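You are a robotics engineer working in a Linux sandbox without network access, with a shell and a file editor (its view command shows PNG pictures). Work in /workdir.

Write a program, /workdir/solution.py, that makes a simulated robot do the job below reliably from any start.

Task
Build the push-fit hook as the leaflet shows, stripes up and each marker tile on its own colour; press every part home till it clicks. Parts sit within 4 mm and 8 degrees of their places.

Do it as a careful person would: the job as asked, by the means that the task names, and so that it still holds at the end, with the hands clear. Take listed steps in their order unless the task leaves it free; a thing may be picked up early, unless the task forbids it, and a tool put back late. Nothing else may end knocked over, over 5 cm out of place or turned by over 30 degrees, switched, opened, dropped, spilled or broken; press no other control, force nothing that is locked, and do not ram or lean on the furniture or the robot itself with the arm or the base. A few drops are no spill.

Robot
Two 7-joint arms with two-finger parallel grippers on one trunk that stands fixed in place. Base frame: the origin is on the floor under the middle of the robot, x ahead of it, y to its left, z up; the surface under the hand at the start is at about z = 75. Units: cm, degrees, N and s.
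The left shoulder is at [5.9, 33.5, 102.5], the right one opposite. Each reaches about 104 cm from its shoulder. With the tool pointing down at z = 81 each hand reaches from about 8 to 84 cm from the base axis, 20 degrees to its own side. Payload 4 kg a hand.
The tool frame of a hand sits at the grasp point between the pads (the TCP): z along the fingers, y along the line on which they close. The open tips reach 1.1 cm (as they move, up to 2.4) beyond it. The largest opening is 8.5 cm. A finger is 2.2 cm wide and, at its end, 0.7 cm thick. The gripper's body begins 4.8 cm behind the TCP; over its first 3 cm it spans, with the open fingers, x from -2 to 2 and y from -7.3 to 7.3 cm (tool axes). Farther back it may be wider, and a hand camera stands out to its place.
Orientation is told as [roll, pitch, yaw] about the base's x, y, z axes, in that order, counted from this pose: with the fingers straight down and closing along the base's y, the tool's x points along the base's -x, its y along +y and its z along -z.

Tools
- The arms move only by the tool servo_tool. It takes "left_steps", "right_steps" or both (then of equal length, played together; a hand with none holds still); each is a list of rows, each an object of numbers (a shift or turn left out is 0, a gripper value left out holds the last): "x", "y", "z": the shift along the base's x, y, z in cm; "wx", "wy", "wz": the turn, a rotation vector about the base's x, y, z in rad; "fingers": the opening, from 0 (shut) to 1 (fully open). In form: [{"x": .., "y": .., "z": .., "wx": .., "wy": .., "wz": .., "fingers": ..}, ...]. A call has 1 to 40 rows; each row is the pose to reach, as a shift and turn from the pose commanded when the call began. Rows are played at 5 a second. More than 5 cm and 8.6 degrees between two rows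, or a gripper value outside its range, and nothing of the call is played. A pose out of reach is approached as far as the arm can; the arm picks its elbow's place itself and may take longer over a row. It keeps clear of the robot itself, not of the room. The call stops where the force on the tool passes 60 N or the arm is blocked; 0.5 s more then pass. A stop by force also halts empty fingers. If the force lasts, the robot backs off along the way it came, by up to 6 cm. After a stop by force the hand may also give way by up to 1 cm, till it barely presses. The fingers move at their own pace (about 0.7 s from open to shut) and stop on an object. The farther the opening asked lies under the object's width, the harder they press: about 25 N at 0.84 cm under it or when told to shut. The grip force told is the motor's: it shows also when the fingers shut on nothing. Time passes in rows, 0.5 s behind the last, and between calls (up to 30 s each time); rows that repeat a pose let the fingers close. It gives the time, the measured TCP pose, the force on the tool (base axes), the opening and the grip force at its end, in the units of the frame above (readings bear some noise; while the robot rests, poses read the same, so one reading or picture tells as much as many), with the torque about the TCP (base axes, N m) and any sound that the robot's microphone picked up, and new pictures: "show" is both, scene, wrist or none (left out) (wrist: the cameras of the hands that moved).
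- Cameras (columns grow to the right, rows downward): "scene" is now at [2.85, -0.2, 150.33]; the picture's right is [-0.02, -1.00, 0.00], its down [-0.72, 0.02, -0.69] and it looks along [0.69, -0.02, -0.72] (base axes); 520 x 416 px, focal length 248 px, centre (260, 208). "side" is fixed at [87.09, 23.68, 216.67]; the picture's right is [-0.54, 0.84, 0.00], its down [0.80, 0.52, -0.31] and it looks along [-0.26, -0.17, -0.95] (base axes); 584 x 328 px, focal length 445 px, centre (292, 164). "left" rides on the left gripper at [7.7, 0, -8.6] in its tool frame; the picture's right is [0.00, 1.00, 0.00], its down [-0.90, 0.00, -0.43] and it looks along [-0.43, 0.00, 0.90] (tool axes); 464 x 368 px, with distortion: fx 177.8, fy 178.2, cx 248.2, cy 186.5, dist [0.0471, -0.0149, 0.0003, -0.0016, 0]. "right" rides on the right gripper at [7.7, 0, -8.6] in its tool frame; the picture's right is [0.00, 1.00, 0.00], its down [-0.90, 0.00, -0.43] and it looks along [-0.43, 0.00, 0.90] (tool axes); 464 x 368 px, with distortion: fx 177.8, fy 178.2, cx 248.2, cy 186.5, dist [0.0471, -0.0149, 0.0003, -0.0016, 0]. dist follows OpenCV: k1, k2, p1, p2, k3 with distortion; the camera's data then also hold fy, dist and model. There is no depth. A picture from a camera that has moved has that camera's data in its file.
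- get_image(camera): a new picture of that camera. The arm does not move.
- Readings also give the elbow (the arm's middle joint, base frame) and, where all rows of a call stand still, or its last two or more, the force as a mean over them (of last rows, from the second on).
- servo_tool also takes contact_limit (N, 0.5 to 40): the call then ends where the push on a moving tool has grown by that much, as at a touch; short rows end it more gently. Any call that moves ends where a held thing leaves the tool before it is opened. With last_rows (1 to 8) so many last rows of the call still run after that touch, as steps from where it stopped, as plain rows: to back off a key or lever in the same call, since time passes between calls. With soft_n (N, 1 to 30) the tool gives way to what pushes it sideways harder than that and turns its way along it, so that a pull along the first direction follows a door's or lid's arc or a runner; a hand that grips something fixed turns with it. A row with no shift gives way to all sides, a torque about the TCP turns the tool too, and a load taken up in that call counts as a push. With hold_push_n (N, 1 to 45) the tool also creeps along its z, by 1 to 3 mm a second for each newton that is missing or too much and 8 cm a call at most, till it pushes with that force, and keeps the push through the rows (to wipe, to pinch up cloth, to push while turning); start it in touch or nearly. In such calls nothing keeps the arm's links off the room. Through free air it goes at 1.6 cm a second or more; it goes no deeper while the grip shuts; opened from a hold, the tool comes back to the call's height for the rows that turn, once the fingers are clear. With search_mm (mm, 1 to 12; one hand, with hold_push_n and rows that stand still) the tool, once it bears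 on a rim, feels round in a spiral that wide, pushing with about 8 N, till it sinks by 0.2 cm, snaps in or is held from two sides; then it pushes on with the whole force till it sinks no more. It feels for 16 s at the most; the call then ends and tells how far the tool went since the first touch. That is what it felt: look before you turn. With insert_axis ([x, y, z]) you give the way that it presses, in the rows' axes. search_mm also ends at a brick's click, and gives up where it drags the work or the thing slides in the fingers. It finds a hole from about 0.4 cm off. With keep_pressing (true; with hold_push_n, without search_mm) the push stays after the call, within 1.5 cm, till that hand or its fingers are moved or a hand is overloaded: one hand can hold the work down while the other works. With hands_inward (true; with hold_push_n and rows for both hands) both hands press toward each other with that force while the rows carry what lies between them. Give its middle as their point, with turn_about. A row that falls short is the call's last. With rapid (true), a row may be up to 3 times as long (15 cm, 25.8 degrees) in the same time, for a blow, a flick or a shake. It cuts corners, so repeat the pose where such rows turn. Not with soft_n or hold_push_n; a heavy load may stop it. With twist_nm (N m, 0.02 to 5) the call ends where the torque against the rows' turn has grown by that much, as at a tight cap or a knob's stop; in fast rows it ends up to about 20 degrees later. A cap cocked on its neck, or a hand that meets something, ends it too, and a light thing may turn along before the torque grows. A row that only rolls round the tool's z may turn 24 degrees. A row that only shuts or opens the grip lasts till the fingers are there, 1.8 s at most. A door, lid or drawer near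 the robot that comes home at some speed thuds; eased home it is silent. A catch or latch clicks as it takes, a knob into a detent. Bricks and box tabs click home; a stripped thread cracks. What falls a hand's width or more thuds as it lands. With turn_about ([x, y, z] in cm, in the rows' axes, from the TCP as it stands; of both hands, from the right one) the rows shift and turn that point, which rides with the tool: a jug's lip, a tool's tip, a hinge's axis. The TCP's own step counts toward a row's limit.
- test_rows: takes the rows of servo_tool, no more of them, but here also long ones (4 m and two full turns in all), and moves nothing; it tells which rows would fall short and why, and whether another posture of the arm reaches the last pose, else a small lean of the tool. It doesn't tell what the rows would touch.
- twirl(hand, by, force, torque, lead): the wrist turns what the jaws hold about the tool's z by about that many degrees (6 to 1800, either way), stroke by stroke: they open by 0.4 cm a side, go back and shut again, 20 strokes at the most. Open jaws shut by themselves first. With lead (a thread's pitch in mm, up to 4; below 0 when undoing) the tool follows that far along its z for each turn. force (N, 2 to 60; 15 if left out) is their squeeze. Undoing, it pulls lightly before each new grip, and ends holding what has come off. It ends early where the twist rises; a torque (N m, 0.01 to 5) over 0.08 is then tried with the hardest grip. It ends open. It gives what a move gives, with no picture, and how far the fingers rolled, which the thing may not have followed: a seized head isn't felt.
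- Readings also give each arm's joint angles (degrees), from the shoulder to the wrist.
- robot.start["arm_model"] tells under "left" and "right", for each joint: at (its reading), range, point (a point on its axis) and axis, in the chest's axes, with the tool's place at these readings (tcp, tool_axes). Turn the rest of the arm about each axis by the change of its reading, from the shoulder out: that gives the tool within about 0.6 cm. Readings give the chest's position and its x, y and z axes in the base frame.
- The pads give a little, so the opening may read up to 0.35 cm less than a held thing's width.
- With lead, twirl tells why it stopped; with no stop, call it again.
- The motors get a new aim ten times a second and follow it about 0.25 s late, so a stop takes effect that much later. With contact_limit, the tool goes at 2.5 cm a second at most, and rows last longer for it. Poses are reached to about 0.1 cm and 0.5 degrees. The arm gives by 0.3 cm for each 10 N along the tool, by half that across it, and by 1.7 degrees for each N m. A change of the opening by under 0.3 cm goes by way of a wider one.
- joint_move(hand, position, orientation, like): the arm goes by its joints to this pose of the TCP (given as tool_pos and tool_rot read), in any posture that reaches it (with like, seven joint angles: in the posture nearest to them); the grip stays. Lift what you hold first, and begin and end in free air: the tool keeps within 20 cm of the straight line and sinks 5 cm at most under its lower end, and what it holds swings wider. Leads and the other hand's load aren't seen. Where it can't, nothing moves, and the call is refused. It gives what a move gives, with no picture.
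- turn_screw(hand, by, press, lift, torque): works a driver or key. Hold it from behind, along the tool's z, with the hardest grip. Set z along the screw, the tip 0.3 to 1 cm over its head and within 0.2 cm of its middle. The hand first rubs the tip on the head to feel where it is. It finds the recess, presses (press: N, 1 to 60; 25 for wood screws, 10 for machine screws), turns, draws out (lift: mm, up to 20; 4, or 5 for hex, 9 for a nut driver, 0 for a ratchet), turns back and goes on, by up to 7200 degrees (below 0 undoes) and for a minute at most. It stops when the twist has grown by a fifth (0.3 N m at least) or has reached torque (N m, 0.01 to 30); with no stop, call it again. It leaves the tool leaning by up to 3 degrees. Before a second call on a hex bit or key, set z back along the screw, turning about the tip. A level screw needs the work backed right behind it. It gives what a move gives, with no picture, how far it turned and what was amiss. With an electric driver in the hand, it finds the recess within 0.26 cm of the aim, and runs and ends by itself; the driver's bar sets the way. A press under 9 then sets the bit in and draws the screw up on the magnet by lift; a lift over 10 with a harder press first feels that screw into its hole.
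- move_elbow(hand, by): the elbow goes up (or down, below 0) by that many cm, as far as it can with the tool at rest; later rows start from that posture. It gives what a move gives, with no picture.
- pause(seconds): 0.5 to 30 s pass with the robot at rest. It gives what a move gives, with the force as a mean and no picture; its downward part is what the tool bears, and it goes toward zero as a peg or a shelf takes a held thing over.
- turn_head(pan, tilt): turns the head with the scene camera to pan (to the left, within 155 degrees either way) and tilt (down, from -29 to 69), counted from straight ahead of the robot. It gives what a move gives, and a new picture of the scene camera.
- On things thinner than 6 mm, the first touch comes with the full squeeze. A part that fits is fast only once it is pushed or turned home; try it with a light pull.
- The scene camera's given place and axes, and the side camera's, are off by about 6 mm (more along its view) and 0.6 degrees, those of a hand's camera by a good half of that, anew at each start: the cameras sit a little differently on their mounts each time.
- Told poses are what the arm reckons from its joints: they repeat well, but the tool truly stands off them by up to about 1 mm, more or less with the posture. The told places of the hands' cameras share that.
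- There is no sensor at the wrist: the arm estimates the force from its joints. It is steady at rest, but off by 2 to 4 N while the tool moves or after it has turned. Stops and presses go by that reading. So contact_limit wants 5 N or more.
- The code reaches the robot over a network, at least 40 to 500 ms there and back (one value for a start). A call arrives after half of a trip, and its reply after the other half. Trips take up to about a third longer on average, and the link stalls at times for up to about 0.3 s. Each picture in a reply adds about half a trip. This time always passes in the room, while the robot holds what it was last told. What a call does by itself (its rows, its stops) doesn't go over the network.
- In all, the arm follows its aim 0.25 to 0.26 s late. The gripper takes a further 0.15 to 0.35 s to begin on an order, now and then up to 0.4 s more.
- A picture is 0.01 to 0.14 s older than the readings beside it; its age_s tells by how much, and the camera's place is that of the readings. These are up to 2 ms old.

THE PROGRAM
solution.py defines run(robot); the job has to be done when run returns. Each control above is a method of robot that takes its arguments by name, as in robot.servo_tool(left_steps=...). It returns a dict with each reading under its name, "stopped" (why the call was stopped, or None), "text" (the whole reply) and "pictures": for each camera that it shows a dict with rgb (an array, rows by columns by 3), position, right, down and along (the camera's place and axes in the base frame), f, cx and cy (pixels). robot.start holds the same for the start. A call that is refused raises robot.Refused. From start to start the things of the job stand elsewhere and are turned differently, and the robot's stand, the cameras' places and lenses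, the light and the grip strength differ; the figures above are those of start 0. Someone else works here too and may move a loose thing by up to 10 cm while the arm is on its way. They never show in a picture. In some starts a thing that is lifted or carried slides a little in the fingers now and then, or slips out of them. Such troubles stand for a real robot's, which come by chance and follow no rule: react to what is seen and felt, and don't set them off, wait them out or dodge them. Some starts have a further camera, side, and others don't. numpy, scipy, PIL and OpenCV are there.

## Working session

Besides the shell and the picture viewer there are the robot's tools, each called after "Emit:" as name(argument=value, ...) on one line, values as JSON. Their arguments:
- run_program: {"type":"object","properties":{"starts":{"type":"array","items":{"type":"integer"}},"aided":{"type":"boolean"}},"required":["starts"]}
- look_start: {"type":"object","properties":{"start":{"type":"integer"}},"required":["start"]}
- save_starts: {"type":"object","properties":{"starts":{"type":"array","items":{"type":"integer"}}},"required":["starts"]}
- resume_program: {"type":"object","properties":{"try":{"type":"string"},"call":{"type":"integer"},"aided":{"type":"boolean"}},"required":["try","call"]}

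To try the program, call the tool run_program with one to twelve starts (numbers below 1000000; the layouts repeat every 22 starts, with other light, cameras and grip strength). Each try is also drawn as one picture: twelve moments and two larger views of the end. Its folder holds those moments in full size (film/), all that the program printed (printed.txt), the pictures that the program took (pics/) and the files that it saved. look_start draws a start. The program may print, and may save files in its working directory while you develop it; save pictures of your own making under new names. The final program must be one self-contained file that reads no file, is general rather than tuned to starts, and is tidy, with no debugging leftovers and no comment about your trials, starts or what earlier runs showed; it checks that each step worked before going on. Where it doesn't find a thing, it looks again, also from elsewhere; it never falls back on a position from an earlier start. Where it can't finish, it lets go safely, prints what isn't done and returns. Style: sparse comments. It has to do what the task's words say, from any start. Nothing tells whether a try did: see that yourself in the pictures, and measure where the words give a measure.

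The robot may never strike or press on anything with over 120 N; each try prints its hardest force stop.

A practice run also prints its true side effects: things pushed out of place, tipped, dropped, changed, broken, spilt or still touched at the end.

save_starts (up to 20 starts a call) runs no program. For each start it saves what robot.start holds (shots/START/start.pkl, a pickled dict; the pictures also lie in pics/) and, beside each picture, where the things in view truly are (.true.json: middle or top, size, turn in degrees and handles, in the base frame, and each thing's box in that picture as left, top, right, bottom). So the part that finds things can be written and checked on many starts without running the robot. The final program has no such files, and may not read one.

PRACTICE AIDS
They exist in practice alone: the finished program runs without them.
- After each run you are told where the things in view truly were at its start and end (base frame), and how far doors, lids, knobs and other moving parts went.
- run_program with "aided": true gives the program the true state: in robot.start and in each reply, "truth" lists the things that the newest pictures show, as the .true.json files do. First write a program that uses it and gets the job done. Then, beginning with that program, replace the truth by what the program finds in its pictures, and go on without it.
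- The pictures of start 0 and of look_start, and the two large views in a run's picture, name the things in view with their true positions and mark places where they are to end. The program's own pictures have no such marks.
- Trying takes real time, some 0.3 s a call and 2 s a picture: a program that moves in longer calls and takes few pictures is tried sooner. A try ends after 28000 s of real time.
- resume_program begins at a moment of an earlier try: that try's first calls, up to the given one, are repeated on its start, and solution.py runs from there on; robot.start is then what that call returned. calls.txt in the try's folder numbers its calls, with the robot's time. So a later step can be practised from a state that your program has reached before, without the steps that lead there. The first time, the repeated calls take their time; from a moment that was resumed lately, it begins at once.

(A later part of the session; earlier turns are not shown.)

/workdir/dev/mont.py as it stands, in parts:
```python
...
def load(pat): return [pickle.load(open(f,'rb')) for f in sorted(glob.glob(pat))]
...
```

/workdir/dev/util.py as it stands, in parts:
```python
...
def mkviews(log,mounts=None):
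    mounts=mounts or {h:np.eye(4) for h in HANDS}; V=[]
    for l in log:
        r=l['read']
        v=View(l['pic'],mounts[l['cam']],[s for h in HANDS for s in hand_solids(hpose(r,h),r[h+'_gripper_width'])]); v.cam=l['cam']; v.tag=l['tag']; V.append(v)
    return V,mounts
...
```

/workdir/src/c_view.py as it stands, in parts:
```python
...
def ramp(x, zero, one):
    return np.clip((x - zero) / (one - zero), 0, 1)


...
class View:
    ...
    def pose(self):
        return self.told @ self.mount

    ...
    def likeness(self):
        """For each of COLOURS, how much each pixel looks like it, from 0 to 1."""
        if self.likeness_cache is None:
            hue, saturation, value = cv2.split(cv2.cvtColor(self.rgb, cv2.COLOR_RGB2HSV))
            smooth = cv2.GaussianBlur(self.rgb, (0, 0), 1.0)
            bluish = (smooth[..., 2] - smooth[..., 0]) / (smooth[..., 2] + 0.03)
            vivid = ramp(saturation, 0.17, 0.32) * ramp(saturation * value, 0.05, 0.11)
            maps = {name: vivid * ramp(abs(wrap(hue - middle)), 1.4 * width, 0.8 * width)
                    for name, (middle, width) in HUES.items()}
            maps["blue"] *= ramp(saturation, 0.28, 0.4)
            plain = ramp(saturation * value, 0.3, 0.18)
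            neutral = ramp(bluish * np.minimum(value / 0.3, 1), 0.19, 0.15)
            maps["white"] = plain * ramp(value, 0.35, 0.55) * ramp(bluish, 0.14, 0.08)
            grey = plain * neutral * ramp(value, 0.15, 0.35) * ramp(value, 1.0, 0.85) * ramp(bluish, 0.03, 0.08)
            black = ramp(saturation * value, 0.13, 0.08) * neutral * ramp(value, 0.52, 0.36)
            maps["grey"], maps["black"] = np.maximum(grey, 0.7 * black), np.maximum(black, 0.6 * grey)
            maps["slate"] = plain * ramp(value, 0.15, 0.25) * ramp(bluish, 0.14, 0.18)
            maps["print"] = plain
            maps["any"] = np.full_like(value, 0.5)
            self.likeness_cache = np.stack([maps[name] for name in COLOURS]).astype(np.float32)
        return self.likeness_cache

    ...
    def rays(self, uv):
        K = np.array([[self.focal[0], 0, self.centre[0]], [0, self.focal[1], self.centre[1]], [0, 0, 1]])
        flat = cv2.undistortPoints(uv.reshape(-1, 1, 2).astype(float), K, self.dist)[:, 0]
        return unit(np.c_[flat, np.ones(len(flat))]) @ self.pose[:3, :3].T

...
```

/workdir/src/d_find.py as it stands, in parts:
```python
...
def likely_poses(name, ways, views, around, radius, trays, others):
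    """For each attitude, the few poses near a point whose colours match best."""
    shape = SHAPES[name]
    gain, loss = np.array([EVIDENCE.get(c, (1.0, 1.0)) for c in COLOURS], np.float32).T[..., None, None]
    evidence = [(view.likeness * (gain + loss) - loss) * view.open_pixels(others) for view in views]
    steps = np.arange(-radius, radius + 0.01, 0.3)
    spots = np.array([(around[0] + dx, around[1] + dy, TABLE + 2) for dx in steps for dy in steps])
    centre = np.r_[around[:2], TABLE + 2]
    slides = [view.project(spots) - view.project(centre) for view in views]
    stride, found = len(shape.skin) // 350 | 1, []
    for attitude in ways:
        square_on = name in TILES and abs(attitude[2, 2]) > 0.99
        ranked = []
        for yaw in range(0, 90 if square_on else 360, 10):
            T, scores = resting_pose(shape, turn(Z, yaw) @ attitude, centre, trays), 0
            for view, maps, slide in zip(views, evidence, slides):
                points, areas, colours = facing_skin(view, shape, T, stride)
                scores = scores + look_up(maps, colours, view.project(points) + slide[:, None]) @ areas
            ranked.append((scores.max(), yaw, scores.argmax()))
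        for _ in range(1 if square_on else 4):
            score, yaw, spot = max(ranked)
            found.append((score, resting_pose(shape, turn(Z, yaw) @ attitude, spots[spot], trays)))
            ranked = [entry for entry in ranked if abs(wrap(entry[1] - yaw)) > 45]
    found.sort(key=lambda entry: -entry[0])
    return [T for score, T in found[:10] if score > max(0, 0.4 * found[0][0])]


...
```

View /workdir/tmp/a.png

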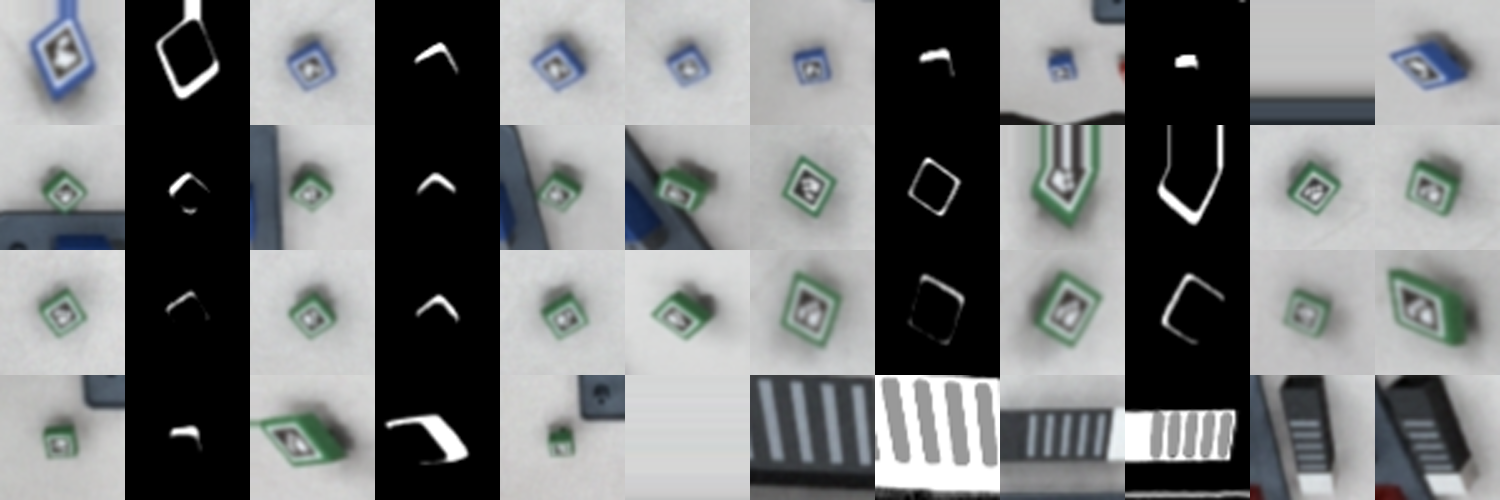

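```bash
cd /workdir && python - <<'E'
s=open('src/c_view.py').read()
s=s.replace("vivid = ramp(saturation, 0.17, 0.32) * ramp(saturation * value, 0.05, 0.11)","vivid = ramp(saturation, 0.1, 0.2) * ramp(saturation * value, 0.05, 0.11)")
s=s.replace('maps["blue"] *= ramp(saturation, 0.28, 0.4)','maps["blue"] *= np.maximum(ramp(saturation, 0.3, 0.42), ramp(saturation * value, 0.17, 0.22))')
open('src/c_view.py','w').write(s)
s=open('src/d_find.py').read()
s=s.replace("if score > max(0, 0.4 * found[0][0])]","if score >= found[0][0] - 0.6 * abs(found[0][0]) - 20]")
open('src/d_find.py','w').write(s)
E
export OMP_NUM_THREADS=1; (python dev/t3.py 0 > tmp/o0.txt &  python dev/t3.py 1 > tmp/o1.txt; wait); cat tmp/o0.txt tmp/o1.txt | sed 's/array//g; s/trays.*//;'
```

```text
006_start15 q1 [0.7  0.57 0.66 0.74 0.75 0.67 0.79 0.55] 
    blue ti q0.66 d0.05 y0 t0 | green t q0.63 d0.08 y91? t90 | red til q0.79 d0.11 y1 t0 | black h q0.66 d0.08 y1 t0 | black e q0.69 d0.06 y0 t0 | grey ca q0.53 d0.06 y1 t0 6s 9s
007_start1/ q1 [0.68 0.37 0.69 0.64 0.75 0.56 0.77 0.65] 
    blue ti q0.50 d0.14 y0 t0 | green t q0.57 d0.12 y90? t0 | red til q0.33 d27.60 y66? t180 | black h q0.73 d0.03 y-0 t0 | black e q0.79 d0.04 y-1 t0 | grey ca q0.59 d0.08 y-1 t0 7s 8s
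007_start12 q1 [0.74 0.49 0.76 0.74 0.8  0.64 0.77 0.62] 
    blue ti q0.64 d0.07 y1 t0 | green t q0.72 d0.06 y-0 t0 | red til q0.86 d0.13 y0 t0 | black h q0.71 d0.14 y-0 t0 | black e q0.77 d0.03 y-0 t0 | grey ca q0.54 d0.12 y0 t0 6s 8s
007_start17 q1 [0.75 0.79 0.74 0.77 0.81 0.74 0.75 0.59] 
    blue ti q0.78 d0.12 y1 t0 | green t q0.79 d0.14 y-0 t0 | red til q0.87 d0.18 y1 t0 | black h q0.86 d0.09 y0 t0 | black e q0.74 d0.13 y0 t0 | grey ca q0.58 d0.04 y1 t0 5s 8s
007_start4/ q1 [0.7  0.48 0.75 0.67 0.74 0.51 0.7  0.57] 
    blue ti q0.72 d0.14 y1 t0 | green t q0.79 d0.12 y-0 t0 | red til q0.78 d0.08 y0 t0 | black h q0.81 d0.14 y-0 t0 | black e q0.68 d0.10 y-0 t0 | grey ca q0.56 d0.05 y0 t0 5s 8s
007_start9/ q1 [0.76 0.71 0.73 0.71 0.77 0.6  0.75 0.57] 
    blue ti q0.81 d0.10 y-0 t0 | green t q0.61 d0.10 y91? t0 | red til q0.62 d0.20 y-3 t24 | black h q0.72 d0.07 y0 t0 | black e q0.53 d0.01 y-2 t0 | grey ca q0.53 d0.05 y0 t0 5s 8s
006_start3/ q1 [0.65 0.33 0.67 0.72 0.8  0.67 0.71 0.59] 
    blue ti q0.51 d0.23 y-178? t48 | green t q0.63 d0.12 y-0 t0 | red til q0.83 d0.09 y0 t0 | black h q0.70 d0.12 y-0 t0 | black e q0.71 d0.11 y0 t0 | grey ca q0.60 d0.12 y0 t0 7s 8s
007_start11 q1 [0.77 0.77 0.74 0.77 0.78 0.75 0.8  0.71] 
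    blue ti q0.73 d0.17 y-1 t48 | green t q0.80 d0.07 y0 t0 | red til q0.91 d0.08 y1 t0 | black h q0.78 d0.11 y0 t0 | black e q0.77 d0.12 y-0 t0 | grey ca q0.47 d0.22 y1 t0 5s 12s
007_start14 q1 [0.7  0.68 0.68 0.77 0.74 0.62 0.76 0.67] 
    blue ti q0.64 d0.09 y1 t0 | green t q0.62 d0.14 y1? t48 | red til q0.86 d0.06 y1 t0 | black h q0.73 d0.11 y0 t0 | black e q0.72 d0.07 y-1 t0 | grey ca q0.58 d0.06 y0 t0 6s 7s
007_start21 q1 [0.76 0.77 0.73 0.69 0.82 0.72 0.76 0.63] 
    blue ti q0.79 d0.04 y-1 t0 | green t q0.50 d0.04 y1 t0 | red til q0.89 d0.05 y1 t0 | black h q0.50 d0.50 y0 t0 | black e q0.66 d0.07 y-1 t0 | grey ca q0.56 d0.10 y0 t0 5s 8s
007_start5/ q1 [0.53 0.56 0.71 0.79 0.8  0.75 0.8  0.68] 
    blue ti q0.72 d0.12 y-0 t0 | green t q0.74 d0.12 y-0 t0 | red til q0.78 d0.14 y-0 t48 | black h q0.84 d0.12 y0 t0 | black e q0.76 d0.11 y-0 t0 | grey ca q0.55 d0.09 y0 t0 5s 8s
```

```bash
cd /workdir
df -h . | tail -1; ls runs/007_start1 runs/007_start1/pics | head -30; cat runs/007_start1/pics/$(ls runs/007_start1/pics | grep json | tail -1); head -c 900 runs/005_start0/calls.txt; python - <<'E'
import sys; sys.path.insert(0,'dev')
from util import *
s=pickle.load(open('shots/0/start.pkl','rb'))
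m=s['arm_model']['left']; print({k:(v if k!='joints' else [j['range'] for j in v]) for k,v in m.items()})
I=[]
for st in ('11','5'):
    mounts,Q,trays,lf,bt=pickle.load(open('tmp/world_%s.pkl'%st,'rb'))
    log=pickle.load(open('runs/007_start%s/log.pkl'%st,'rb')); V,_=mkviews(log,mounts); t=log[-1]['truth']['fittings tray']
    px={'11':[(107,240),(137,343),(158,424)],'5':[(763-650,242),(790-650,344),(811-650,421)]}[st]
    r=V[9].rays((np.array(px)+[150,0])/2-.25); e=V[9].pose[:3,3]
    print(e+r*((76.8-e[2])/r[:,2:])-t['centre'])
E
```

```text
/dev/vda        252G  1.7G   80G   3% /
runs/007_start1:
calls.txt
film
film.png
log.pkl
out.txt
pics
printed.txt
solution.py

runs/007_start1/pics:
000_left.json
000_left.png
000_right.json
000_right.png
000_scene.json
000_scene.png
000_side.json
000_side.png
002_left.json
002_left.png
003_right.json
003_right.png
005_left.json
005_left.png
006_right.json
006_right.png
009_left.json
009_left.png
010_right.json
{"position": [66.8, -4.44, 102.66], "right": [0.0024, 1.0, -0.0014], "down": [0.2508, 0.0007, 0.968], "along": [0.968, -0.0027, -0.2508], "f": 177.8, "cx": 248.2, "cy": 186.5, "fy": 178.2, "dist": [0.0471, -0.0149, 0.0003, -0.0016, 0], "model": "radial", "age_s": 0.109}1 3.4 s servo_tool
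2 7.0 s servo_tool
3 8.8 s servo_tool
4 11.1 s servo_tool
5 12.1 s servo_tool
6 14.9 s servo_tool
7 16.9 s servo_tool
8 19.9 s servo_tool
9 22.9 s servo_tool
10 24.8 s servo_tool
11 27.0 s servo_tool
12 28.0 s servo_tool
13 31.4 s servo_tool
14 33.5 s servo_tool
15 35.3 s servo_tool
16 36.7 s servo_tool
17 39.7 s servo_tool
18 43.1 s servo_tool
19 43.3 s get_image
20 45.4 s servo_tool
21 47.6 s servo_tool
22 51.0 s servo_tool
23 51.1 s get_image
24 51.3 s get_image
25 52.8 s servo_tool
26 52.9 s get_image
27 53.1 s get_image
28 54.6 s servo_tool
29 56.0 s servo_tool
30 57.4 s servo_tool
31 58.8 s servo_tool
32 60.3 s servo_tool
33 61.7 s servo_tool
34 63.1 s servo_tool
35 64.5 s servo_tool
36 65.9 s servo_tool
37 67.4 s servo_tool
38 68.8 s servo_tool
39 70.2 s servo_tool
40 71.6 s servo_tool
41 73.0 s servo_tool
42 74.5 s servo_tool
43 75.9 s servo_tool
44 77.3 s serv{'at': [-5.4, 30.0, -40.12, 78.74, 19.19, 78.15, 145.21], 'range': [[-175.0, 175.0], [-126.0, 126.0], [-175.0, 175.0], [2.0, 145.0], [-175.0, 175.0], [-117.0, 117.0], [-175.0, 175.0]], 'point': [[6.0, 33.0, -12.84], [5.95, 33.54, 0.0], [16.36, 35.16, 18.22], [26.52, 35.63, 36.65], [42.96, 23.46, 32.56], [51.46, 17.53, 30.38], [51.44, 17.51, 13.64]], 'axis': [[0.0, 0.0, -1.0], [-0.0941, 0.9956, 0.0], [0.4977, 0.047, 0.8661], [0.4837, 0.8138, -0.3222], [0.8033, -0.5589, -0.2058], [0.571, 0.8209, -0.0005], [-0.0007, -0.0001, -1.0]], 'slides': [False, False, False, False, False, False, False], 'tcp': [51.43, 17.51, -0.57], 'tool_axes': [[-1.0, 0.0007, 0.0007], [0.0007, 1.0, -0.0001], [-0.0007, -0.0001, -1.0]]}
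[[-9.32  6.18  0.9 ]
 [-9.26  0.09  0.9 ]
 [-9.31 -5.99  0.9 ]]
[[-9.09  6.19  0.9 ]
 [-9.12 -0.01  0.9 ]
 [-9.05 -5.92  0.9 ]]
```

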